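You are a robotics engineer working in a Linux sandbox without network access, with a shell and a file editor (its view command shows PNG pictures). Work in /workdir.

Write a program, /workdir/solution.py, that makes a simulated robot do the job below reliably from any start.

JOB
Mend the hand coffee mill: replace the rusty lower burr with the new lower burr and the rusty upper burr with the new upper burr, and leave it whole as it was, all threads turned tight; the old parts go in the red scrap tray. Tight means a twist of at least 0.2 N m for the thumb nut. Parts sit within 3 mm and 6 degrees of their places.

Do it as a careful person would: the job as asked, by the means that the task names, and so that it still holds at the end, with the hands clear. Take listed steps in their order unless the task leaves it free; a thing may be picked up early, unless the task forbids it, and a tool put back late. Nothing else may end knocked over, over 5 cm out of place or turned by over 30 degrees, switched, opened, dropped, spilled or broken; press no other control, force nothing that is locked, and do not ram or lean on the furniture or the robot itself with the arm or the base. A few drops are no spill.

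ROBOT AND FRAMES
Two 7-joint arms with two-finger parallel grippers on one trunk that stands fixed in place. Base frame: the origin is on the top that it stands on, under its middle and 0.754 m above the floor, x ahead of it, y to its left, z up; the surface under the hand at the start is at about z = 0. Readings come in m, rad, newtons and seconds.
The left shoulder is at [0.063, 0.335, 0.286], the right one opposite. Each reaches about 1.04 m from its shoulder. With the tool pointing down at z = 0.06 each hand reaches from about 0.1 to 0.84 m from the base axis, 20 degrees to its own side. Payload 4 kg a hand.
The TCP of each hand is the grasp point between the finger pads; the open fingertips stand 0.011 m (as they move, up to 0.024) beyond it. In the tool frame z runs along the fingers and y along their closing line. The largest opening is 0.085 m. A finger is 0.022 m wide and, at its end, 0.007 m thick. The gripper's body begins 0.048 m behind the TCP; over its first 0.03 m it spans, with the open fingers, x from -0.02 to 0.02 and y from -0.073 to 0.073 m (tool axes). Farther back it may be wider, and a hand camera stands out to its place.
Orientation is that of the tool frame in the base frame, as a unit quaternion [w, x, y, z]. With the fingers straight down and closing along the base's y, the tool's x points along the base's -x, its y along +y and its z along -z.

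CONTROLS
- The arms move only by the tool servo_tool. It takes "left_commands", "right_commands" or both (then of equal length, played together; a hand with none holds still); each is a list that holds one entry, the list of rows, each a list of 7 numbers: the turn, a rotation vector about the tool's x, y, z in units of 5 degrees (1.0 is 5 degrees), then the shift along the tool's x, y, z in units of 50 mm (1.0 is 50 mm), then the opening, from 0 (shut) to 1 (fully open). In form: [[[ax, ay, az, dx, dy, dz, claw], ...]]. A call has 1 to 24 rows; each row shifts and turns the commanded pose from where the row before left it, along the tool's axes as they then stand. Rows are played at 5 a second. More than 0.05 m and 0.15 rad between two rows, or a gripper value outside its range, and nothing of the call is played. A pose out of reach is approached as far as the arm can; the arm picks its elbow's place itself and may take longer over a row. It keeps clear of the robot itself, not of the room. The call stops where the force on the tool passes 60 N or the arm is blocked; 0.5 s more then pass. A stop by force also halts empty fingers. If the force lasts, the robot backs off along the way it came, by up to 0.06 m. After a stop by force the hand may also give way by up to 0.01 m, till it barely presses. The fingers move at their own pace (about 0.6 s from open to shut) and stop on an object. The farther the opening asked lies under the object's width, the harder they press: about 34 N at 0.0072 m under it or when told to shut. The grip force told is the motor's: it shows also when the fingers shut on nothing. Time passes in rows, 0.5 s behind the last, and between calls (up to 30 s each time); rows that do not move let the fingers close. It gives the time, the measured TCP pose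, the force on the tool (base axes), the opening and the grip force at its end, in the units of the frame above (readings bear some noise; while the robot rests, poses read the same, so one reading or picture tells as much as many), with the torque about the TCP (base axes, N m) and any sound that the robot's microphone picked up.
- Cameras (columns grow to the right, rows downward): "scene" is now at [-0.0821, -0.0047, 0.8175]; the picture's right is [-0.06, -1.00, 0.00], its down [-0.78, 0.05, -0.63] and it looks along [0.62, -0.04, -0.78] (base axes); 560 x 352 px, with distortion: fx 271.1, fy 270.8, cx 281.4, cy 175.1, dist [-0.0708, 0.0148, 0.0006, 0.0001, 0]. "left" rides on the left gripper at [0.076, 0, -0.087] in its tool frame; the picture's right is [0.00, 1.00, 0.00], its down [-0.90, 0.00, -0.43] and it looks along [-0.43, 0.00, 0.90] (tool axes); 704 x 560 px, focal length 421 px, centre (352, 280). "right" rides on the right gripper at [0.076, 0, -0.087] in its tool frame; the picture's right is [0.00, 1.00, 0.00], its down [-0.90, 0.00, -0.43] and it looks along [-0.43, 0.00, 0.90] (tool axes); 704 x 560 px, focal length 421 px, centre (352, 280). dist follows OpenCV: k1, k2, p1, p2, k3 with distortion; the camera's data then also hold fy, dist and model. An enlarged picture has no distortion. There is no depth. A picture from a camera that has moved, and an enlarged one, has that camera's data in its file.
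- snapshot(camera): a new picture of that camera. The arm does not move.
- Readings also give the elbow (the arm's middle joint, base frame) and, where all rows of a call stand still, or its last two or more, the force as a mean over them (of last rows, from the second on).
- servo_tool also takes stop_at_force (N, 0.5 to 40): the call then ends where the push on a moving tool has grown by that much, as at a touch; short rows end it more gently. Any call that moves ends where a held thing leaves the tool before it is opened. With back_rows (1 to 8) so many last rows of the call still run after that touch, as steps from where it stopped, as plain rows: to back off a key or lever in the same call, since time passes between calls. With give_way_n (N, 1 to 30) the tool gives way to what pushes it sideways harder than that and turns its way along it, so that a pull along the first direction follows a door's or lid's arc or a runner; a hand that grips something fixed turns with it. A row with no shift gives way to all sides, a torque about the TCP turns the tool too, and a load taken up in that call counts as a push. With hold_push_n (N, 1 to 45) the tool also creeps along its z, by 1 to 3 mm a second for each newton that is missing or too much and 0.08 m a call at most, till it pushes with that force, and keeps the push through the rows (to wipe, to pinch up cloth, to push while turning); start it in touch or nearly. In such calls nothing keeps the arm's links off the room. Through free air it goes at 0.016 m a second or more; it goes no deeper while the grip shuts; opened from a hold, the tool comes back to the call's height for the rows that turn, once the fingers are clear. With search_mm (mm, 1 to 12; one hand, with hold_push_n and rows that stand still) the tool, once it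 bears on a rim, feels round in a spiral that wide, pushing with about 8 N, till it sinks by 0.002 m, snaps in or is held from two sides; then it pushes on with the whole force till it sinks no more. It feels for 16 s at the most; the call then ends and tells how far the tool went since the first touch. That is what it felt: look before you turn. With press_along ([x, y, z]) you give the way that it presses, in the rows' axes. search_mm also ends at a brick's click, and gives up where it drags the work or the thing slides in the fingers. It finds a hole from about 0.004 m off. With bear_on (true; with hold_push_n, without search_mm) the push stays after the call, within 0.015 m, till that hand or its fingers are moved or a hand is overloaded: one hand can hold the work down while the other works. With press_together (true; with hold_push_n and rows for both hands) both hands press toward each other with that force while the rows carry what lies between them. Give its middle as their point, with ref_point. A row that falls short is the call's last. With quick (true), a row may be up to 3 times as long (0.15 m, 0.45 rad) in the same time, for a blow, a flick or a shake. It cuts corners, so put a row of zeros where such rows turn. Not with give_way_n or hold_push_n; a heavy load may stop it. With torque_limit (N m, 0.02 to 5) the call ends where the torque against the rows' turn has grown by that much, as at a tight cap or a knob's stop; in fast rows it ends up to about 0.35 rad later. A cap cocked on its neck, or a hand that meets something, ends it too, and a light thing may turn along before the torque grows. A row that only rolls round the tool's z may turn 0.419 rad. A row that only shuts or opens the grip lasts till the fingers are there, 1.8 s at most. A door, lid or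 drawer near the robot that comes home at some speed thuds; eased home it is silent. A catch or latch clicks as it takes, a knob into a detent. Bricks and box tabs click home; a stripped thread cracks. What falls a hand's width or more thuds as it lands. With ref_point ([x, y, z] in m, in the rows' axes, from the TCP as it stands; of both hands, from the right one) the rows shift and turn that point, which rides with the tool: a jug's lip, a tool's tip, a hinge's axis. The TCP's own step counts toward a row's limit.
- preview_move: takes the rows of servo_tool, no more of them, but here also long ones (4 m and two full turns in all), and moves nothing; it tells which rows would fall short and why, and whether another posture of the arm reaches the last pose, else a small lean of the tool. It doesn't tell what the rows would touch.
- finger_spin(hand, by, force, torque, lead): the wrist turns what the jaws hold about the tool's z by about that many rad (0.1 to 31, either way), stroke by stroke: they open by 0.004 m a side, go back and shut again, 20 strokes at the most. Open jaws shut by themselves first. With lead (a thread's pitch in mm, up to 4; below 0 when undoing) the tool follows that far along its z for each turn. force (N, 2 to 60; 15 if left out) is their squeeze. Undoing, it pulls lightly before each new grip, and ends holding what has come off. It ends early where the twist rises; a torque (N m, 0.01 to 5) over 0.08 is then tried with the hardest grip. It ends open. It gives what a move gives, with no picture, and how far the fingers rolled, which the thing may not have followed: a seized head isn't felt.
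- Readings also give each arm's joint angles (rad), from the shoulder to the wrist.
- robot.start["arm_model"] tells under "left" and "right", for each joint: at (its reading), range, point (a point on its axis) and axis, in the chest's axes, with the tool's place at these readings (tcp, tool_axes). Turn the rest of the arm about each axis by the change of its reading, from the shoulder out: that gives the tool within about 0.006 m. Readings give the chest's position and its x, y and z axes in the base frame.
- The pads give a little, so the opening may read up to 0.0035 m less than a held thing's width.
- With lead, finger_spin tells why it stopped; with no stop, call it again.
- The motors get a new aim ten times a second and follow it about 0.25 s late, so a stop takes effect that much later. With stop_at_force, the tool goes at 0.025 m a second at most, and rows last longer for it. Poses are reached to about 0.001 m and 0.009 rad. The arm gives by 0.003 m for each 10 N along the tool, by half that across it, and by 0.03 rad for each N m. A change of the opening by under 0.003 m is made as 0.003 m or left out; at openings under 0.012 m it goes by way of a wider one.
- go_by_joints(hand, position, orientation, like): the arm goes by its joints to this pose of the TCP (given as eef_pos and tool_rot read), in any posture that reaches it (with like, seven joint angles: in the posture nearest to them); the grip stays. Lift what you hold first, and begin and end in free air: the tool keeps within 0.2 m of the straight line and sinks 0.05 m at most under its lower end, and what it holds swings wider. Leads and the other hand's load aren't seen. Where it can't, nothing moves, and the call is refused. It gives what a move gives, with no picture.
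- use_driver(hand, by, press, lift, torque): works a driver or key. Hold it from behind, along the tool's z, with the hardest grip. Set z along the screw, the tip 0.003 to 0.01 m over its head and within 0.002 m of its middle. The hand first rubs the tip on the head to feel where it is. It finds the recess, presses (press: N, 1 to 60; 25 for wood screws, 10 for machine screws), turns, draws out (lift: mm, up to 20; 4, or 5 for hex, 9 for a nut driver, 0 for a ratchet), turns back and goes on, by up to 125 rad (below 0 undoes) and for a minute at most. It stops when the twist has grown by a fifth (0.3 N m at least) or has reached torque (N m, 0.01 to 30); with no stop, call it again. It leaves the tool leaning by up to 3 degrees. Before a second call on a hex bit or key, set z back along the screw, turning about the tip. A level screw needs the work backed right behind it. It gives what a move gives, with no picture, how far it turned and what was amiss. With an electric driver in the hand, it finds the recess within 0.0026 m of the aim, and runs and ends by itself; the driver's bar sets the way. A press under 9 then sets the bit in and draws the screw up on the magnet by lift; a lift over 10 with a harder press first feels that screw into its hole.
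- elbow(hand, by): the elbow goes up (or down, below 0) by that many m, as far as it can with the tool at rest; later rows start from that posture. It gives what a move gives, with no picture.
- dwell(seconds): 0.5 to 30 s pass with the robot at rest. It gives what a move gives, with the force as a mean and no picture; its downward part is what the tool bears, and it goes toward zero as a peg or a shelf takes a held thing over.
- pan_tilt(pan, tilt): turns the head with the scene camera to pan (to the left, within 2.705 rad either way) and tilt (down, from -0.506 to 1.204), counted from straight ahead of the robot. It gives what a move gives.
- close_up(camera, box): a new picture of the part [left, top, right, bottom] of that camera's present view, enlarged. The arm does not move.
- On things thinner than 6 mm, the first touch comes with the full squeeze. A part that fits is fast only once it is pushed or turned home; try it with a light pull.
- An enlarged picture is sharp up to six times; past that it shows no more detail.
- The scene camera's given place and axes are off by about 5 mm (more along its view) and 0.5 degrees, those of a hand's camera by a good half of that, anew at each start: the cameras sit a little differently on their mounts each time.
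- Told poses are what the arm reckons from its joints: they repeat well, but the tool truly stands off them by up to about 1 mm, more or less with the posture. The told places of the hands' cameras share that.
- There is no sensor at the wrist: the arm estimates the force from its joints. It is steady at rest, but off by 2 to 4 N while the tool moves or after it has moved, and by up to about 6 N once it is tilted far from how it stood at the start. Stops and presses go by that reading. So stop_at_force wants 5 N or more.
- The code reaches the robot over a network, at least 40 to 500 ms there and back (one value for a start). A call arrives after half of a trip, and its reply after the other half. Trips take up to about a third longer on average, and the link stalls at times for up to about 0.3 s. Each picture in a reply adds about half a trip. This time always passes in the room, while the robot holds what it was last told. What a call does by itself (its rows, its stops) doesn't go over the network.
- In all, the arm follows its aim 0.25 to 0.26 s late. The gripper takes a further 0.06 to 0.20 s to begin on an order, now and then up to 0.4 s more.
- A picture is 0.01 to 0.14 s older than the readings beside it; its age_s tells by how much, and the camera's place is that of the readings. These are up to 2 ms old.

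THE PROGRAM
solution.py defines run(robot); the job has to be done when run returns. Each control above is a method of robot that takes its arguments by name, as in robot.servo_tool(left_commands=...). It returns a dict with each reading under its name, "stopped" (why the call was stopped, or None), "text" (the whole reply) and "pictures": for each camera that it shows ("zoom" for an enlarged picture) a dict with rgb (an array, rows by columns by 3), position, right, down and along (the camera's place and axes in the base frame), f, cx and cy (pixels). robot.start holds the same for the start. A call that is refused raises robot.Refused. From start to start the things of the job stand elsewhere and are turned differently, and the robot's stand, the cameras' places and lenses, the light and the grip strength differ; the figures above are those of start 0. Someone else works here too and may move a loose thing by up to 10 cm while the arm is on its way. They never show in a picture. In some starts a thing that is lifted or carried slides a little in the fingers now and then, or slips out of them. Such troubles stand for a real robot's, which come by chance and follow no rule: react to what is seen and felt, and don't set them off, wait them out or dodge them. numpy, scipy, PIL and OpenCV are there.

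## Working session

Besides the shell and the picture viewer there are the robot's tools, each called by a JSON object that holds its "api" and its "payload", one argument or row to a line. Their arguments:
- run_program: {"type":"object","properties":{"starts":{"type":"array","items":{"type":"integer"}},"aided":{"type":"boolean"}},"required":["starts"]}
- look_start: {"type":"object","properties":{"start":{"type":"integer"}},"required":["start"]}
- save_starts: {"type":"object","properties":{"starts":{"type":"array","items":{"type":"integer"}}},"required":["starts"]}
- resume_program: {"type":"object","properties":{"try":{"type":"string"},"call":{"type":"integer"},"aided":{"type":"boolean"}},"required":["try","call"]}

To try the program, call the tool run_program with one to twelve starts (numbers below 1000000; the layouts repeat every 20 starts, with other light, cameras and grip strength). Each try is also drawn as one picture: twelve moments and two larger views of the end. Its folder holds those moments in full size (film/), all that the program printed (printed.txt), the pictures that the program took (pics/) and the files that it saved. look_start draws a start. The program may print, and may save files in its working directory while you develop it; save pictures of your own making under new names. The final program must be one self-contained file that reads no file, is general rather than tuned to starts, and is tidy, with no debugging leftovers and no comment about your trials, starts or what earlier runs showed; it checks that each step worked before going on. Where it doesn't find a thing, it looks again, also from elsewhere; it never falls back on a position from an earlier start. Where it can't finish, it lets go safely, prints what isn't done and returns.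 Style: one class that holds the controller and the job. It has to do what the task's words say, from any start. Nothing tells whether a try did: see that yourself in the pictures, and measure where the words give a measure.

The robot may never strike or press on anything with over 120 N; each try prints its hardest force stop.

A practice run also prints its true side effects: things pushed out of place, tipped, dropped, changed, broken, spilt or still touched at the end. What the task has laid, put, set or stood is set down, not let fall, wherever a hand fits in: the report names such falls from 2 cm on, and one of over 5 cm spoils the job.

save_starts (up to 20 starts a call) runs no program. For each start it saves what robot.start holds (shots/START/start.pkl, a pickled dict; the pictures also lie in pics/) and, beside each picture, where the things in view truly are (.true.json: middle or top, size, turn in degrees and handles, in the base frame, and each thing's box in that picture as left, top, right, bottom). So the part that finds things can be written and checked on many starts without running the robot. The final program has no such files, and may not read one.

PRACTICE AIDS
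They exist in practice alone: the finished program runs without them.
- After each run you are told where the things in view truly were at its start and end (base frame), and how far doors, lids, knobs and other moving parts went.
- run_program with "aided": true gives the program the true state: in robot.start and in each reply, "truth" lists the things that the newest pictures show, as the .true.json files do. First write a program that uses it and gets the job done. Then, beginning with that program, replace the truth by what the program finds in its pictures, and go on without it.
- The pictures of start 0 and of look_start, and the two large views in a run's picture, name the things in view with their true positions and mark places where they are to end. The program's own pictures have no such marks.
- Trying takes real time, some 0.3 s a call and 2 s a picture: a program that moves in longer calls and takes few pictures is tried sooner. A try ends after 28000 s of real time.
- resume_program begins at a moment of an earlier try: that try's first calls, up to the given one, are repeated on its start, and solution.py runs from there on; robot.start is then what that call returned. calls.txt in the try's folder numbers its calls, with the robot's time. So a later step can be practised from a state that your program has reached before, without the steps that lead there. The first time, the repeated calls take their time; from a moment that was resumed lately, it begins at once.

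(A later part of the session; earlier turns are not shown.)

```bash
cd /workdir; sed -n 1,420p dev/core.py
```

```text
"""Mend a hand coffee mill: take it apart, swap both burrs and build it up again.

All parts sit on one upright shaft. Burrs and housing are held with the hand
tilted, so that the shaft passes in front of the palm. Things are found by
fitting their edges to the pictures of the hand cameras.

Poses are 4 x 4 matrices in the base frame; lengths are in m, angles in degrees.
A thing's origin is the middle of its foot (for the crank: of its hub).
"""
from types import SimpleNamespace

import cv2
import numpy as np
from numpy.linalg import inv, norm
from scipy.ndimage import gaussian_filter1d
from scipy.spatial import ConvexHull, Delaunay, cKDTree
from scipy.spatial.transform import Rotation

MM = 0.001
UP = np.array([0.0, 0.0, 1.0])
FULL_OPENING = 0.085


def shift(x=0.0, y=0.0, z=0.0):
    pose = np.eye(4)
    pose[:3, 3] = x, y, z
    return pose


def turn(x=0.0, y=0.0, z=0.0):
    pose = np.eye(4)
    pose[:3, :3] = Rotation.from_rotvec([x, y, z], degrees=True).as_matrix()
    return pose


def turn_of(pose):
    return Rotation.from_matrix(pose[:3, :3]).as_rotvec(degrees=True)


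def yaw_of(pose):
    return np.degrees(np.arctan2(-pose[0, 1], pose[1, 1]))


def lean_of(pose):
    return np.degrees(np.arccos(np.clip(pose[2, 2], -1, 1)))


def wrap(angle):
    return (angle + 180) % 360 - 180


def apply(pose, points):
    return points @ pose[:3, :3].T + pose[:3, 3]


def nudge(pose, by, angles=(0, 0, 0)):
    """Shift a pose and turn it about its own origin, both in base axes."""
    return shift(*(pose[:3, 3] + by)) @ turn(*angles) @ shift(*-pose[:3, 3]) @ pose


def attitude(heading, tilt):
    """Tool with its camera toward the heading, the fingers tilted that way."""
    return turn(z=heading) @ turn(y=-tilt) @ turn(x=180)


def ring(radius, z, count=48, wall=0, x=0):
    """Points, tangents and facing of a round edge, given in mm.

    A top edge faces up; one at the foot of a wall faces out (1) or in (-1).
    """
    angles = np.linspace(0, 2 * np.pi, count, endpoint=False)
    out = np.column_stack([np.cos(angles), np.sin(angles), np.zeros(count)])
    facing = wall * out if wall else np.tile(UP, (count, 1))
    return np.stack([(radius * out + [x, 0, z]) * MM, np.cross(UP, out), facing], 1)


def line(start, end, count=20, wall=0):
    """The same for a straight edge; the outside lies to its right."""
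    along = np.subtract(end, start) / norm(np.subtract(end, start))
    facing = wall * np.cross(along, UP) if wall else UP
    return np.array([[p * MM, along, facing] for p in np.linspace(start, end, count)])


def oblong(x, y, z, count=20, wall=0):
    """The same for an oblong with these half sides, less its corners."""
    u, v = x - 9, y - 9
    return np.vstack([line((s * u, s * y, z), (-s * u, s * y, z), count, wall) for s in (-1, 1)]
                     + [line((s * x, -s * v, z), (s * x, s * v, z), count, wall) for s in (-1, 1)])


def lathe(*profile, x=0):
    """Corners of a round, convex piece with these radii at these heights, in mm."""
    return np.vstack([ring(radius, z, 32, x=x)[:, 0] for radius, z in profile])


def creases(hull):
    """Points along the edges of a convex piece, with the tangent and both faces' normals."""
    for face, neighbours in enumerate(hull.neighbors):
        for other in neighbours[neighbours > face]:
            a, b = hull.points[np.intersect1d(hull.simplices[face], hull.simplices[other])]
            for point in np.linspace(a, b, 3 + int(norm(b - a) / 0.003))[1:-1]:
                yield point, (b - a) / norm(b - a), *hull.equations[[face, other], :3]


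def fingertip(opening):
    """How far the fingers reach beyond the TCP."""
    return np.sqrt(0.0571 ** 2 - (opening / 2 - 0.0055) ** 2) - 0.0328


def shape(edges, face=None, bulk=(), sag=0, tilt=0, tcp=(0, 0, 0), **more):
    """An upright thing's edges, points of its own colour and points the hand must avoid."""
    sagging = turn(y=-sag)[:3, :3].T
    return SimpleNamespace(
        edges=np.vstack(edges) @ sagging, face=np.vstack(face or edges)[:, 0] @ sagging,
        bulk=np.vstack([*edges, *bulk])[:, 0] @ sagging, sag=sag,
        grip=shift(*np.multiply(tcp, MM)) @ attitude(0, tilt), lean=0, lying=np.eye(4), hulls=(),
        **{"yaws": (0,), "snug": 0, "midway": 90, **more})


def varied(kind, **changes):
    return SimpleNamespace(**{**vars(kind), **changes})


def fallen(part, lean=0, pinch=(0, 0, 0), width=0, depth=0, tilt=-40, side=0):
    """The shape of a part that lies with its top leaning toward x, and how it is then gripped."""
    lying = turn(y=lean) @ turn(z=side)
    corners = apply(lying, np.vstack(part.pieces))
    low, high = corners.min(0), corners.max(0)
    lying = shift(*-(low + high)[:2] / 2, -low[2]) @ lying
    hulls = [ConvexHull(apply(lying, piece)) for piece in part.pieces]
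    edges = [np.array(list(creases(hull))) for hull in hulls]
    face = 0.8 * edges[0][:, 0] + 0.2 * edges[0][:, 0].mean(0)
    return varied(
        part, lean=lean, lying=lying, hulls=hulls, edges=np.vstack(edges), foot=0.01,
        face=face[::len(face) // 24], bulk=np.vstack([hull.points for hull in hulls]),
        yaws=range(0, 360, 15) if lean % 180 or len(part.yaws) > 1 else (0,),
        grip=(shift(*apply(lying, np.multiply(pinch, MM))) @ attitude(0, tilt)
              @ shift(z=depth * MM - fingertip(width * MM))),
        width=width * MM, opening=min(width * MM + 0.014, FULL_OPENING))


# seat: height of a part's foot over the mill's foot; foot: radius it stands on;
# sag: how it tips when loose; tilt, tcp, width, opening: how it is gripped;
# aside: how far from the mill it waits; back: how far it is held back to see past it;
# snug: how much its measured place tells about the shaft's;
# pieces: its convex solids, the first of its colour; rests: other ways it can lie.
LOWER_BURR = shape(
    [ring(27.9, 12.3, 72), ring(28, 0, wall=1), ring(5.5, 12, 32), ring(5.5, 0, 16, -1)],
    [ring(23, 12, 16), ring(13, 12, 8)], colour="steel", seat=0.104, foot=0.027, snug=0.4,
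    tilt=50, tcp=(-6.5, 0, 23), width=0.055, opening=0.074, aside=0.17, back=0.14,
    pieces=[lathe((28, 0), (28, 12.3)), lathe((5.5, 0), (5.5, 12.3))],
    rests=[(90, (0, 0, 17.5), 55, 11), (180, (0, 0, -5), 55, 11)])
UPPER_BURR = shape(
    [ring(28, 12, 72), ring(28, 1, wall=1), ring(13, 22, 24), ring(5.5, 22, 32)],
    [ring(23, 12, 16), ring(10, 22, 8)], colour="steel", seat=0.117, foot=0.027, snug=0.4,
    tilt=50, tcp=(-6.5, 0, 23), width=0.055, opening=0.074, aside=0.17, back=0.14,
    pieces=[lathe((28, 0), (28, 12)), lathe((13, 12), (13, 22)), lathe((5.5, 0), (5.5, 22))],
    rests=[(90, (0, 0, 17.5), 55, 11), (180, (0, 0, 0), 55, 11)])
HOUSING = shape(
    [ring(27, 70), ring(20.7, 70), ring(39, 44), ring(39, 0, wall=1)],
    [ring(34, 48, 16), ring(24, 70, 8)], colour="iron", seat=0.092, foot=0.039,
    tilt=50, tcp=(-6.5, 0, 76.5), width=0.054, opening=0.076, aside=0.28, back=0.14,
    pieces=[lathe((39, 0), (39, 44), (27, 53.5)), lathe((27, 50), (27, 70)),
            lathe((20.7, 50), (20.7, 70)), lathe((35, 0), (35, 9))],
    rests=[(90, (0, 0, 33), 78, 7), (180, (0, 0, 22), 78, 8)])
HOPPER = shape(
    [ring(44.9, 54, 72), ring(41.9, 54, 72), ring(44.9, 38, 24, 1)],
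    [ring(42, 54, 16), ring(30, 54, 8)], colour="brass", seat=0.152, foot=0.02,
    tcp=(0, -42.8, 65), width=0.0045, opening=0.016, aside=0.15, back=0.04,
    pieces=[lathe((18, 10), (45, 36), (45, 54)), lathe((18, 0), (18, 11)),
            lathe((42, 50), (42, 54))],
    rests=[(54, (0, -42.8, 51), 4.5, 5, -25), (180, (0, 0, -1), 36, 5)])
CRANK_ARM = shape(
    [line((-15, side, 11.5), (-66, side, 11.5), 40) for side in (-7, 7)],
    bulk=[ring(13, 44, 12, x=-83)])
CRANK = shape(
    [ring(9, 14, 32), ring(4.35, 14, 32), ring(9, 0, 16, 1), CRANK_ARM.edges],
    [ring(6.5, 14, 8), line((-14, 0, 12), (-60, 0, 12), 10)], [ring(13, 44, 12, x=-83)],
    colour="iron", seat=0.212, foot=0.009, snug=0.8, sag=2, yaws=range(0, 360, 8),
    tcp=(-21, 0, 26.5), width=0.014, opening=0.036, aside=0.28, back=0,
    pieces=[np.array([(x, side * y, z) for x in (-6, -87.5) for side in (-1, 1)
                      for y, z in ((6, 4), (7, 5), (7, 11), (6, 12))]) * MM,
            lathe((9, 0), (9, 14)), lathe((7, 18), (13, 24.5), (13, 41), (9.5, 44), x=-82.5)],
    rests=[*((80, (-83, 0, 32), 26, 6.5, -25, side) for side in (-90, 90)),
           (160, (-45, 0, 8), 14, 6, 0)], midway=135)
NUT = shape(
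    [ring(14.2, 16, 64), ring(14.2, 5, 64, 1)], [ring(11, 17, 12), ring(5, 18, 6)],
    colour="brass", seat=0.226, foot=0.0075, snug=0.8,
    tcp=(0, 0, 27.5), width=0.028, opening=0.042, aside=0.11, back=0,
    pieces=[lathe((8, 3), (14.2, 5), (14.2, 15), (11, 18)), lathe((8, 0), (8, 4)),
            lathe((5.4, 0), (5.4, 4))],
    rests=[(90, (0, 0, 14), 28, 7), (180, (0, 0, 5), 28, 6.5)])
TRAY = shape(
    [oblong(75, 45, 25, wall=-1), oblong(75, 45, 1.5, wall=1), oblong(72, 42, 25, 10, 1)],
    [oblong(69, 39, 26, 6)], colour="red", foot=0.045, yaws=range(0, 180, 6))
CASE = shape([oblong(64, 64, 85, 30)])
BASE = shape(
    [ring(49.8, 92, 64), ring(34.2, 97.5, 48)], [ring(44, 92, 24)],
    [CASE.edges, oblong(75, 75, 10, 30), ring(5, 238, 8)], colour="iron", seat=0.0, snug=0.2)
BOARD = shape([oblong(120, 340, 0, 60)])

SHAPES = {
    "base": BASE, "rusty lower burr": varied(LOWER_BURR, colour="rust"),
    "rusty upper burr": varied(UPPER_BURR, colour="rust"),
    "housing": HOUSING, "hopper": HOPPER, "crank": CRANK, "thumb nut": NUT,
    "new lower burr": LOWER_BURR, "new upper burr": UPPER_BURR, "tray": TRAY}
MILL = list(SHAPES)[:7]

STEPS = [
    ("right", "thumb nut", "bench"), ("right", "crank", "bench"),
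    ("left", "hopper", "bench"), ("left", "housing", "bench"),
    ("left", "rusty upper burr", "tray"), ("left", "rusty lower burr", "tray"),
    ("right", "new lower burr", "mill"), ("right", "new upper burr", "mill"),
    ("left", "housing", "mill"), ("left", "hopper", "mill"),
    ("right", "crank", "mill"), ("right", "thumb nut", "mill")]

SIDE = {"left": 1, "right": -1}
OTHER = {"left": "right", "right": "left"}
HEADING = {"left": -90, "right": 70}
SHOULDER = np.array([0.063, 0.335, 0.286])
UPPER_ARM, FOREARM, WRIST_TO_TCP = 0.42, 0.314, 0.306
BOARD_TOP = 0.012
BOARD_HALF = np.array([0.12, 0.34])
TRAY_FLOOR = 0.004
SHAFT_SHOULDER = 0.224
SHAFT_TOP = 0.25
ON_SHAFT = 0.02
THREAD_PITCH = 0.00125
THREAD_LENGTH = 0.005
STROKE = (-110, 190)
TWISTS = (0.3, 0.4)
MAKESHIFT_COST = 0.012
PLACE_TOLERANCE = 0.003
YAW_TOLERANCE = 6.0
ATTEMPTS = 10


class MillMender:
    def __init__(self, robot):
        self.robot = robot
        self.reading = robot.start
        self.held = None
        self.busy = "right"
        self.attempt = 0
        self.mishap = False
        self.upset = False
        self.aim = {hand: self.tool(hand) for hand in SIDE}
        self.opening = dict.fromkeys(SIDE, FULL_OPENING)
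        self.first_view = {hand: self.view_of(hand, robot.start["pictures"][hand]) for hand in SIDE}
        self.camera_error = {hand: np.eye(4) for hand in SIDE}
        self.shape = dict(SHAPES)
        self.place = {name: "mill" if name in MILL else "bench" for name in SHAPES}
        self.pose = {name: shift(z=BOARD_TOP + SHAPES[name].seat) for name in MILL}
        self.board = None
        self.crank_yaw = None
        self.nut_gap = 0.0
        self.height_doubt = 0.005
        self.last_view = None

    # ---------------------------------------------------------------- moving

    def tool(self, hand):
        w, x, y, z = self.reading[hand + "_tool_rot"]
        pose = shift(*self.reading[hand + "_eef_pos"])
        pose[:3, :3] = Rotation.from_quat([x, y, z, w]).as_matrix()
        return pose

    def width(self, hand):
        return self.reading[hand + "_gripper_width"]

    @staticmethod
    def from_shoulder(hand, point):
        return point - SHOULDER * (1, SIDE[hand], 1)

    def bearing(self, hand, tool):
        x, y, _ = self.from_shoulder(hand, tool[:3, 3])
        return np.degrees(np.arctan2(y, x))

    def heading(self, hand, tool):
        """The tool's heading, counted within the range of the wrist."""
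        middle = self.bearing(hand, tool)
        return middle + wrap(yaw_of(tool) + 180 - middle)

    def path(self, hand, start, goal, step, turn_step=7.5):
        """Poses on the way to the goal, turning the way that the wrist can."""
        swivel = self.heading(hand, goal) - self.heading(hand, start)
        swing = turn_of(inv(turn(z=swivel) @ start) @ goal)
        way = goal[:3, 3] - start[:3, 3]
        count = 1 + int(max(norm(way) / step, np.hypot(swivel, norm(swing)) / turn_step))
        return [nudge(start, k * way, (0, 0, k * swivel)) @ turn(*k * swing)
                for k in np.arange(1, count + 1) / count]

    def play(self, hand, poses, **options):
        """Lead the tool through the poses; tell whether it got to the last one."""
        claw = min(1.0, self.opening[hand] / FULL_OPENING)
        steps = [inv(a) @ b for a, b in zip([self.aim[hand], *poses], poses)]
        rows = np.round([[*turn_of(s) / 5, *s[:3, 3] / 0.05, claw] for s in steps], 6)
        for first in range(0, len(rows), 24):
            commands = {hand + "_commands": [rows[first:first + 24].tolist()]}
            self.reading = self.robot.servo_tool(**commands, **options)
            through = not self.reading["stopped"] and "out of reach" not in self.reading["text"]
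            if not through:
                break
        miss = inv(poses[-1]) @ self.tool(hand)
        there = through and norm(miss[:3, 3]) < 0.003 and norm(turn_of(miss)) < 2
        self.aim[hand] = poses[-1] if there else self.tool(hand)
        self.follow_held(hand)
        return through

    def follow_held(self, hand):
        """Keep track of the part in the fingers and notice when it is gone."""
        self.busy = hand
        if not self.held or self.held.hand != hand:
            return
        name = self.held.name
        self.pose[name] = self.tool(hand) @ self.held.pose
        if ("left the tool" in (self.reading["stopped"] or "")
                or self.width(hand) < 0.2 * self.shape[name].width):
            self.note_release()
            raise RuntimeError(f"the {name} slipped out of the fingers")

    def move(self, hand, goal):
        """Move in a straight line through free air."""
        if not self.play(hand, self.path(hand, self.aim[hand], goal, 0.03 if self.held else 0.045)):
            raise RuntimeError(f"the {hand} hand did not get where it should")

    def swing(self, hand, goal):
        """Move by the joints, in short stretches, keeping the elbow up."""
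        side = SIDE[hand]
        upright = max(goal[2, 2], self.aim[hand][2, 2]) < -0.99
        for pose in self.path(hand, self.aim[hand], goal, 0.45, 360 if upright else 45):
            bearing = np.radians(self.bearing(hand, pose))
            wrist = np.radians(self.heading(hand, pose)) - bearing
            self.reading = self.robot.go_by_joints(
                hand=hand, position=pose[:3, 3].tolist(),
                orientation=np.roll(Rotation.from_matrix(pose[:3, :3]).as_quat(), 1).tolist(),
                like=[-side * bearing, 0.4, 0, 1.5, 0, 1.2, -side * wrist])
            self.aim[hand] = self.tool(hand) if self.reading["stopped"] else pose
            self.follow_held(hand)
            if self.reading["stopped"]:
                raise RuntimeError(f"the {hand} hand did not get where it should")

    def raised(self, hand, tool):
        """The tool lifted clear of the bench, and set more upright where the arm needs that."""
        high = shift(z=max(0, self.safe_height() - tool[2, 3])) @ tool
        upright = shift(*high[:3, 3]) @ attitude(self.heading(hand, tool), 0)
        return min([high, *self.path(hand, high, upright, 1)], key=lambda p: self.strain(hand, p))

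    def travel(self, hand, goal):
        """Go up, across over everything on the bench, and down to the goal."""
        start = self.aim[hand]
        turning = norm(turn_of(inv(start) @ goal)) > 18
        if turning or norm((goal - start)[:2, 3]) > 0.03:
            if start[2, 3] < self.safe_height() - 0.003:
                self.move(hand, self.raised(hand, start))
            across = self.move if self.held and not turning else self.swing
            across(hand, self.raised(hand, goal))
        if not np.allclose(self.aim[hand], goal, atol=1e-4):
            self.move(hand, goal)

    def safe_height(self):
        hanging = 0.035
        if self.held:
            hanging = max(hanging, (self.aim[self.held.hand] - self.pose[self.held.name])[2, 3])
        return SHAFT_TOP + 0.025 + hanging

    def feel(self, hand, by, ledges=(), force=7):
        """Move straight up or down until something resists; tell whether nothing did.

        The hand slows down at the ledges, the distances where a touch is likely.
        """
        start, gone, poses = self.aim[hand], 0.0, []
        while not poses or gone < abs(by):
            slow = any(abs(gone - abs(ledge)) < 0.008 for ledge in ledges)
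            gone = min(abs(by), gone + (0.0015 if slow else 0.005))
            poses.append(shift(z=np.sign(by) * gone) @ start)
        free = self.play(hand, poses, stop_at_force=force)
        if "on the row's line" in self.reading["text"]:
            self.aim[hand] = shift(z=(self.tool(hand) - start)[2, 3]) @ start
        return free

    def roll(self, hand, angle, pitch=0.0, **options):
        """Turn the tool about its own axis, following a thread of that pitch."""
        angles = np.linspace(0, angle, 2 + int(abs(angle) / 23))[1:]
        poses = [self.aim[hand] @ turn(z=a) @ shift(z=pitch * a / 360) for a in angles]
        return self.play(hand, poses, **options)

    def fingers(self, hand, opening):
        self.opening[hand] = opening
        self.play(hand, [self.aim[hand]])

    def stand_by(self, hand):
        """Take a hand out of the other one's way."""
        goal = shift(0.45, 0.37 * SIDE[hand], 0.36) @ attitude(-60 * SIDE[hand], 25)
        if norm((goal - self.aim[hand])[:3, 3]) > 0.02:
            self.travel(hand, goal)

    @staticmethod
    def hand_boxes(opening):
        """Low and high corners of boxes round fingers, palm, camera and wrist."""
        half, tip = opening / 2, fingertip(opening)
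        finger = np.array([
            [(-0.011, half, tip - 0.038), (0.011, half + 0.007, tip)],
            [(-0.008, half, tip - 0.042), (0.008, half + 0.014, tip - 0.006)],
            [(-0.018, half - 0.001, tip - 0.075), (0.018, half + 0.034, tip - 0.041)]])
        boxes = np.sort([
            *finger, *finger * [1, -1, 1],
            [(-0.02, -0.07, -0.09), (0.02, 0.07, -0.048)],
            [(-0.056, -0.04, -0.15), (0.04, 0.04, -0.083)],
            [(0.06, -0.025, -0.125), (0.098, 0.025, -0.095)],
            [(-0.05, -0.05, -0.36), (0.05, 0.05, -0.15)]], axis=1)
        return boxes[:, 0], boxes[:, 1]

    # ---------------------------------------------------------------- seeing

    def view_of(self, hand, picture):
        told = shift(*picture["position"])
        axes = np.column_stack([picture[key] for key in ("right", "down", "along")])
        told[:3, :3] = Rotation.from_matrix(axes).as_matrix()
        image = np.log(cv2.GaussianBlur(np.float32(picture["rgb"]), (0, 0), 0.7) + 10)
```

```bash
cd /workdir; sed -n 420,850p dev/core.py
```

```text
        image = np.log(cv2.GaussianBlur(np.float32(picture["rgb"]), (0, 0), 0.7) + 10)
        return SimpleNamespace(
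            hand=hand, image=image, told=told, tool=self.tool(hand), opening=self.width(hand),
            focus=picture["f"], centre=np.array([picture["cx"], picture["cy"]]) - 0.5,
            load=self.bulk(self.held.name) if self.held else None)

    def camera(self, view):
        return view.told @ self.camera_error[view.hand]

    def project(self, view, points):
        local = apply(inv(self.camera(view)), points)
        return view.centre + view.focus * local[..., :2] / np.maximum(local[..., 2:], 0.01)

    @staticmethod
    def sample(image, pixels):
        x, y = np.float32(pixels[..., 0]), np.float32(pixels[..., 1])
        return cv2.remap(image, x, y, cv2.INTER_LINEAR, borderMode=cv2.BORDER_REPLICATE)

    def snapshot(self, hand):
        return self.view_of(hand, self.robot.snapshot(camera=hand)["pictures"][hand])

    def camera_mount(self, hand):
        return inv(self.first_view[hand].tool) @ self.first_view[hand].told

    def viewpoint(self, hand, target, heading, tilt, distance):
        """The tool pose from which the camera looks at the target."""
        tool = attitude(heading, tilt)
        return shift(*target - apply(tool @ self.camera_mount(hand), distance * UP)) @ tool

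    def look_at(self, hand, target, heading, tilt, distance):
        """Aim the camera at the target, headed more straight ahead where the arm needs that."""
        poses = [self.viewpoint(hand, target, k * heading, tilt, distance) for k in (1, 0.5, 0)]
        self.travel(hand, min(poses, key=lambda pose: max(self.strain(hand, pose), 0.01)))

    def close_up(self, hand, points, margin=0.014):
        """An enlarged picture that takes in the points."""
        now = SimpleNamespace(**vars(self.first_view[hand]))
        now.told = self.tool(hand) @ self.camera_mount(hand)
        size = np.array(now.image.shape[1::-1])
        pixels = np.clip(self.project(now, points), 0, size)
        low, high = pixels.min(0), pixels.max(0)
        border = margin * now.focus / norm(points.mean(0) - now.told[:3, 3])
        half = size / 2 * np.clip(((high - low + 2 * border) / size).max(), 0.2, 0.9)
        middle = np.clip((low + high) / 2, half, size - half)
        box = [int(round(v)) for v in (*middle - half, *middle + half)]
        picture = self.robot.close_up(camera=hand, box=box)["pictures"]["zoom"]
        self.last_view = self.view_of(hand, picture)
        return self.last_view

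    def in_sight(self, view, points):
        """Which points lie in the picture and are not hidden by the fingers or their load."""
        pixels = self.project(view, points)
        inside = ((pixels > 4) & (pixels < np.array(view.image.shape[1::-1]) - 5)).all(1)
        if view.load is not None:
            inside &= Delaunay(self.project(view, view.load)).find_simplex(pixels) < 0
        eye = (inv(view.tool) @ self.camera(view))[:3, 3]
        rays = apply(inv(view.tool), points)[:, None] - eye + 1e-9
        low, high = (corners[:6] - eye for corners in self.hand_boxes(view.opening))
        a, b = (low - 0.001) / rays, (high + 0.001) / rays
        enter, leave = np.minimum(a, b).max(2), np.maximum(a, b).min(2)
        return inside & ~((enter < leave) & (enter < 1) & (leave > 0)).any(1)

    @staticmethod
    def showing(kind, eye):
        """The edge points of a shape that it shows to an eye at that place in its frame."""
        rays = kind.edges[:, 0] - eye
        front = np.einsum("nij,nj->ni", kind.edges[:, 2:], rays) < 0
        sharp = (kind.edges[:, 2] * kind.edges[:, -1]).sum(1) < 0.65
        seen = front.any(1) & (sharp | ~front.all(1)) if kind.hulls else front[:, 0]
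        for hull in kind.hulls:
            closing = rays[seen] @ hull.equations[:, :3].T
            meeting = -(hull.equations @ [*eye, 1] + 0.3 * MM) / (closing + 1e-12)
            enter = np.where(closing < 0, meeting, 0).max(1)
            seen[seen.copy()] = enter > np.where(closing > 0, meeting, 1).min(1, initial=1)
        return kind.edges[seen]

    def edges_near(self, view, kind, pose, band):
        """Look across each visible edge point for the four strongest picture edges.

        Gives how each point moves across its edge with the pose, and the
        distances (in m at the thing) and strengths of those picture edges.
        """
        edges = self.showing(kind, (inv(pose) @ self.camera(view))[:3, 3])
        points, tangents = apply(pose, edges[:, 0]), edges[:, 1] @ pose[:3, :3].T
        seen = self.in_sight(view, points)
        if seen.sum() < 12:
            return np.zeros((0, 6)), np.zeros((0, 4)), np.zeros((0, 4)), np.zeros(0)
        points, tangents = points[seen], tangents[seen]
        pixel = apply(inv(self.camera(view)), points)[:, 2].mean() / view.focus
        pixels = self.project(view, points)
        along = self.project(view, points + 1e-4 * tangents) - pixels
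        along /= norm(along, axis=1, keepdims=True)
        across = along[:, ::-1] * [1, -1]
        motions = [*np.eye(3), *(np.cross(np.radians(a), points - pose[:3, 3]) for a in np.eye(3))]
        slopes = np.column_stack([
            ((self.project(view, points + 1e-4 * m) - pixels) * across).sum(1) for m in motions])
        span = int(band / pixel) + 5
        scan = pixels[:, None] + np.arange(-span, span + 1)[:, None] * across[:, None]
        profile = np.mean([self.sample(view.image, scan + k * along[:, None])
                           for k in (-3, -1.5, 0, 1.5, 3)], axis=0)
        change = norm(gaussian_filter1d(profile, 0.8, axis=1, order=1), axis=2)
        before, here, after = change[:, :-2], change[:, 1:-1], change[:, 2:]
        peaks = np.where((here > before) & (here >= after), here, 0)
        fine = np.clip((after - before) / (2 * (2 * here - before - after) + 1e-9), -0.5, 0.5)
        best = np.argsort(-peaks, axis=1)[:, :4]
        offsets = best + 1 - span + np.take_along_axis(fine, best, 1)
        height = np.take_along_axis(peaks, best, 1)
        strength = height ** 2 / (height ** 2 + max(0.015, 3 * np.percentile(change, 30)) ** 2)
        slack = np.full(len(points), max(0.9 * pixel, 0.3 * MM))
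        return slopes * 1e4 * pixel, offsets * pixel, strength, slack

    def fit(self, views, kind, guess, slide=0.005, rise=0.0003, lean=0.2, spin=0.0):
        """Fit a shape to pictures, within the given doubt about its pose.

        Gives the pose and the share of its edges that the pictures bear out.
        """
        doubt = np.array([slide, slide, rise, lean, lean, spin])
        random = np.random.default_rng(0)
        total, pose = np.zeros(6), guess
        for band in (1.6 * slide, 0.5 * slide, 0.15 * slide):
            found = [self.edges_near(view, kind, pose, max(band, MM)) for view in views]
            slopes, offsets, strength, slack = (np.concatenate(part) for part in zip(*found))
            if len(slopes) < 20:
                return guess, 0.0
            slack = np.maximum(slack, 0.06 * band)[:, None]
            slopes, offsets = slopes * doubt / slack, offsets / slack
            odds = strength.ravel().astype(float) ** 2 + 1e-9
            draws = random.choice(odds.size, (400, 5), p=odds / odds.sum())
            steps = self.solve(slopes[draws // 4], offsets.ravel()[draws], 1.0, total)
            steps[0] = 0
            for keep in (20, 10, 5, 3, 1, 1):
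                misses = offsets - (steps @ slopes.T)[:, :, None]
                match = strength * np.exp(-misses ** 2 / 2)
                merit = match.max(2).mean(1) - 0.006 * ((total + steps) ** 2).sum(1)
                match = match[np.argsort(-merit)[:keep]]
                targets = offsets[np.arange(len(offsets)), match.argmax(2)]
                steps = self.solve(slopes[None], targets, 0.3 * match.max(2)[:, :, None], total)
            total = total + steps[0]
            pose = nudge(guess, (total * doubt)[:3], (total * doubt)[3:])
        return pose, float(match.max(2).mean())

    @staticmethod
    def solve(slopes, targets, weights, so_far):
        """Many weighted least-squares steps at once, each drawn toward the first guess."""
        weighted = np.swapaxes(slopes * weights, 1, 2)
        return np.linalg.solve(weighted @ slopes + np.eye(6),
                               weighted @ targets[:, :, None] - so_far[:, None])[:, :, 0]

    @staticmethod
    def colour_mask(view, colour):
        red, green, blue = np.moveaxis(view.image, 2, 0)
        grey = np.abs(red - blue) < 0.3
        light = green - np.percentile(green, 65)
        return np.float32({
            "steel": grey & (light > -0.5), "iron": grey & (light < -0.25),
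            "brass": (green - blue > 0.55) & (red - green < 0.5),
            "rust": (red - green > 0.27) & (np.abs(green - blue - 0.4) < 0.17) & (light < -0.2),
            "red": (red - green > 0.55) & (green - blue < 0.2)}[colour])

    def spots(self, view, kind, level):
        """Poses at that level where the picture has a patch of the shape's colour and size."""
        mask = self.colour_mask(view, kind.colour)
        rows, columns = np.nonzero(mask[::3, ::3])
        camera = self.camera(view)
        pixels = (3 * np.column_stack([columns, rows]) - view.centre) / view.focus
        rays = np.column_stack([pixels, np.ones(len(rows))]) @ camera[:3, :3].T
        rays = rays[rays[:, 2] < -0.4][:30000]
        if not len(rays):
            return []
        depth = (level + kind.face[0, 2] - camera[2, 3]) / rays[:, 2:]
        anchors = camera[:3, 3] + depth * rays
        around = self.surroundings(kind)
        found = []
        for yaw in kind.yaws:
            face, rim = apply(turn(z=yaw), kind.face), apply(turn(z=yaw), around)
            places = anchors - face[0]
            inner, outer = (self.sample(mask, self.project(view, places[:, None] + p)).mean(1)
                            for p in (face, rim))
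            merit = inner - 0.7 * outer
            for _ in range(4):
                best = places[merit.argmax()]
                if merit.max() > 0.42:
                    tied = (merit > merit.max() - 0.03) & (norm(places - best, axis=1) < 0.015)
                    found.append((merit.max(), shift(*places[tied].mean(0)) @ turn(z=yaw)))
                merit[norm(places - best, axis=1) < 0.03] = 0
        return [pose for _, pose in sorted(found, key=lambda item: -item[0])]

    @staticmethod
    def surroundings(kind):
        """Points a little outside the outline of a shape."""
        outward = ring(1, 0, 16, wall=1)[:, 2]
        return kind.bulk[(kind.bulk @ outward.T).argmax(0)] + 0.008 * outward

    def teeth(self, view, pose):
        """How strongly the face of a burr that lies in that pose shows 24 teeth."""
        points = np.array([ring(r, 0, 240)[:, 0] for r in np.arange(18, 26.5, 0.25)])
        light = self.sample(view.image[:, :, 1], self.project(view, apply(pose, points))).mean(0)
        fine, coarse = (gaussian_filter1d(light, blur, mode="wrap") for blur in (0.8, 4))
        return float(np.median(np.ptp((fine - coarse).reshape(24, 10), axis=1)))

    def coloured(self, view, kind, pose):
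        """The share of a shape's visible face that has its colour."""
        face = apply(pose, kind.face)
        pixels = self.project(view, face[self.in_sight(view, face)])
        mask = self.colour_mask(view, kind.colour)
        return self.sample(mask, pixels[None]).mean() if len(pixels) else 0.0

    # ------------------------------------------------------ where things are

    def bulk(self, name):
        return apply(self.pose[name], self.shape[name].bulk)

    def things_at(self, place):
        return [name for name in self.pose if self.place[name] == place]

    def landmark(self):
        """The part by which the mill is best measured as it now stands."""
        return next(name for name in ("hopper", "housing", "base") if self.place[name] == "mill")

    def seat(self, name):
        """Where a part sits on the mill."""
        height = SHAPES[name].seat + (self.nut_gap if name == "thumb nut" else 0)
        return shift(*self.pose["base"][:3, 3] + height * UP)

    def off_axis(self, pose):
        return norm((pose - self.pose["base"])[:2, 3])

    def beyond_board(self, points, inset=0.0):
        """Level vectors from the board's edge, moved inward by the inset, out to the points."""
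        local = apply(inv(self.board), points)[..., :2]
        half = BOARD_HALF - inset
        return (local - np.clip(local, -half, half)) @ self.board[:2, :2].T

    def over_tray(self, name, pose):
        if name == "tray" or "tray" not in self.pose:
            return False
        return (np.abs((inv(self.pose["tray"]) @ pose)[:2, 3]) < (0.056, 0.026)).all()

    @staticmethod
    def seated_poses(name, guess):
        """How a part can sit on the mill: upright, and the hopper also cocked in the housing."""
        cocked = shift(z=0.0345) @ turn(y=26) @ shift(z=-0.027)
        yaws = range(0, 360, 20) if name == "hopper" else ()
        return [guess, *(guess @ turn(z=yaw) @ cocked @ turn(z=-yaw) for yaw in yaws)]

    def resting_poses(self, name, guess):
        """How a thing can lie about there: on the board, beside it or leaning on its edge."""
        spot, upright = shift(*guess[:2, 3]), turn(z=yaw_of(guess))
        if self.over_tray(name, guess):
            return [shift(z=self.pose["tray"][2, 3] + TRAY_FLOOR) @ spot @ upright]
        doubt, foot, poses = 0.01, self.shape[name].foot, []
        out = self.beyond_board(guess[:3, 3], doubt)
        gap = norm(out) - doubt
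        if gap < doubt:
            poses.append(shift(z=BOARD_TOP))
        if gap > foot - doubt:
            poses.append(shift())
        if -doubt < gap < foot + doubt:
            lean = np.arctan(BOARD_TOP / (0.95 * foot + np.clip(gap, 0, foot)))
            axis = np.cross(UP, [*out / norm(out), 0])
            poses.append(shift(z=foot * np.sin(lean)) @ turn(*np.degrees(lean) * axis))
        return [spot @ pose @ upright for pose in poses]

    def note_axis(self, axis, trust=1.0):
        """Move the mill, with all that sits on it, toward a measured place of its shaft."""
        by = trust * (axis - self.pose["base"][:2, 3])
        for part in self.things_at("mill"):
            self.pose[part] = shift(*by) @ self.pose[part]

    def note(self, name, pose, place):
        """Record a measured pose. What sits on the mill or in the tray moves with it."""
        self.place[name] = place
        if place == "mill" and lean_of(pose) < 10:
            moved = self.off_axis(pose) > 0.004
            self.note_axis(pose[:2, 3], 1.0 if moved else SHAPES[name].snug)
            if name != "base":
                self.pose[name] = shift(*pose[:2, 3], self.seat(name)[2, 3]) @ turn(z=yaw_of(pose))
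            return
        for part in self.things_at(name):
            self.pose[part] = shift(*(pose - self.pose[name])[:3, 3]) @ self.pose[part]
        self.pose[name] = pose
        if self.over_tray(name, pose):
            self.place[name] = "tray"

    def note_release(self):
        """The held part now lies under where it left the fingers."""
        name, self.held = self.held.name, None
        pose = self.pose[name]
        if self.off_axis(pose) < ON_SHAFT:
            self.note(name, self.seat(name) @ turn(z=yaw_of(pose)), "mill")
        else:
            self.note(name, self.resting_poses(name, pose)[0], "bench")

    # --------------------------------------------------------------- finding

    def looks_like(self, view, name, kind, pose):
        """Whether a shape fitted on the bench has the colour, and a burr the teeth, it should."""
        if name.startswith("new") and kind.lean % 180 == 0:
            toothed = ("lower" in name) == (kind.lean == 0)
            top = kind.bulk[:, 2].max() if kind.lean else 0.012
            if (self.teeth(view, pose @ shift(z=top)) > 0.007) != toothed:
                return False
        return self.coloured(view, kind, pose) > 0.35

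    def recognise(self, hand, name, guess, place):
        """Take a close look at the guessed pose and note the thing if it is about there."""
        kind = SHAPES[name]
        view = self.close_up(hand, apply(guess, kind.edges[:, 0]))
        poses = (self.seated_poses if place == "mill" else self.resting_poses)(name, guess)
        spin = 4.0 if len(kind.yaws) > 1 else 0.0
        fits = [self.fit([view], kind, p, 0.007, self.height_doubt, 0.2 + lean_of(p) / 8, spin)
                for p in poses]
        if place == "mill":
            fits[1:] = [fit for fit in fits[1:] if fit[1] > 0.75]
        pose, support = max(fits, key=lambda fit: fit[1])
        if support < 0.45 or (place == "bench" and not self.looks_like(view, name, kind, pose)):
            return False
        self.note(name, pose, "mill" if place == "mill" else "bench")
        return True

    def pick_out(self, view, name, within=np.inf):
        """Find a thing in a picture of the bench, among the patches that are nothing else."""
        kind = SHAPES[name]
        place = "mill" if name == self.landmark() else "bench"
        level = BOARD_TOP + (kind.seat if place == "mill" else 0)
        for guess in self.spots(view, kind, level)[:4]:
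            near = norm((guess - self.pose.get(name, guess))[:2, 3]) < within
            if self.board is not None:
                near &= norm(self.beyond_board(guess[:3, 3])) < 0.1
            if near and self.recognise(view.hand, name, guess, place):
                return True
        return False

    def review(self, view):
        """Catch up with loose things in the picture that are no longer where they were."""
        for name in self.things_at("bench"):
            kind, pose = SHAPES[name], self.pose[name]
            visible = self.in_sight(view, apply(pose, kind.face)).mean() > 0.6
            if visible and self.coloured(view, kind, pose) < 0.5:
                self.pick_out(view, name, within=0.14)

    def overviews(self, hand, *first):
        """Pictures of the bench from above, over one place after another."""
        side = SIDE[hand]
        for x, y, heading in (*first, (0.45, 0.12 * side, 0), (0.5, 0.42 * side, -90 * side),
                              (0.5, 0.1 * side, -90 * side), (0.62, 0.2 * side, 0)):
            self.look_at(hand, np.array([x, y, 0]), heading, 25, 0.52)
            yield self.snapshot(hand)

    def search(self, hand, *names):
        """Look over the bench till one of the things shows."""
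        for view in self.overviews(hand):
            if any(self.pick_out(view, name) for name in names):
                return view
        raise RuntimeError(f"the {names[0]} is nowhere to be seen")

    def vacant(self, point):
        """Whether a loose part can lie there: on or near the board, and not in the mill."""
        return self.off_axis(shift(*point)) > 0.08 and norm(self.beyond_board(point)) < 0.15

    def how_it_lies(self, views, name, rests):
        """Note the way of lying that the pictures bear out best, if they bear out any.

        Of two that look alike, it is the one nearer to how the part was last known to lie.
        """
        axis, found = (self.pose[name] @ self.shape[name].lying)[:3, 2], []
        for rest in rests:
            spin = 8.0 if len(rest.yaws) > 1 else 0.0
            for pose in self.spots(views[0], rest, BOARD_TOP / 2)[:max(3, len(rest.yaws))]:
                for slide, rise in ((0.012, 0.006), (0.003, 0.002)):
                    pose, support = self.fit(views, rest, pose, slide, rise, 4.0, spin)
                if (support > 0.47 and -0.003 < pose[2, 3] < 0.03 and self.vacant(pose[:3, 3])
                        and self.in_sight(views[0], apply(pose, rest.bulk)).mean() > 0.7
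                        and self.looks_like(views[0], name, rest, pose)):
                    shown = len(self.showing(rest, (inv(pose) @ self.camera(views[1]))[:3, 3]))
                    merit = support - 0.42 + 0.03 * axis @ (pose @ rest.lying)[:3, 2]
                    found.append((merit * shown, rest, pose))
        if found:
            _, rest, pose = max(found, key=lambda item: item[0])
            self.shape[name] = rest if rest.lean else SHAPES[name]
            self.note(name, pose if rest.lean else pose @ rest.lying, "bench")
        return bool(found)

    def examine(self, hand, name):
        """Find a part that may have fallen, and see from two sides which way up it lies."""
        part, last = SHAPES[name], self.bulk(name).mean(0)
        rests = [fallen(part, *rest) for rest in ((), *part.rests)]
        room = ring(1.5 * np.abs(rests[0].bulk).max() / MM, 20)[:, 0]
        for view in self.overviews(hand, (*last[:2], HEADING[hand])):
            spots = [p[:3, 3] for rest in rests for p in self.spots(view, rest, BOARD_TOP / 2)]
            known = [self.pose[other][:3, 3] for other in self.pose if other not in (name, "tray")]
            for spot in sorted(filter(self.vacant, spots), key=lambda spot: norm(spot - last)):
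                if norm(known - spot, axis=1).min() < 0.025 or len(known) > len(self.pose) + 3:
                    continue
                known.append(spot)
                views = []
                for tilt in (25, 55):
                    self.look_at(hand, spot, HEADING[hand], tilt, 0.48)
                    views.append(self.close_up(hand, spot + room))
                if self.how_it_lies(views, name, rests):
                    return
        raise RuntimeError(f"the {name} is nowhere to be seen")

    def find(self, hand, name, lookout):
        """Measure a thing from the lookout, which moves with it; search if it is not there."""
        for _ in range(4):
            if name in self.pose:
                before = self.pose[name].copy()
                self.travel(hand, lookout())
                if self.recognise(hand, name, before, self.place[name]):
                    if norm((self.pose[name] - before)[:3, 3]) < 0.008:
                        return
                    continue
                if self.pick_out(self.snapshot(hand), name):
                    continue
            self.search(hand, name, *([self.landmark()] if self.place[name] == "mill" else []))
        raise RuntimeError(f"the {name} could not be measured")

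    def calibrate(self, hand, attitudes):
        """Learn how the camera sits on the hand by measuring the hopper from several sides."""
        slopes, places = [], []
        for heading, tilt in attitudes:
            self.find(hand, "hopper", lambda: self.viewpoint(
                hand, self.bulk("hopper").mean(0), heading, tilt, 0.2 + 0.0007 * tilt))
            view = self.last_view
            pose, _ = self.fit([view], HOPPER, self.pose["hopper"], rise=0.01)
            rim = apply(pose, HOPPER.face).mean(0)
            axes, ray = view.told[:3, :3], apply(inv(view.told), rim)
            slopes.append(np.column_stack([
                -axes, axes @ np.cross(np.eye(3), np.radians(ray)), np.eye(3)[:, :2]]))
            places.append(rim - (BOARD_TOP + HOPPER.seat + HOPPER.face[0, 2]) * UP)
```

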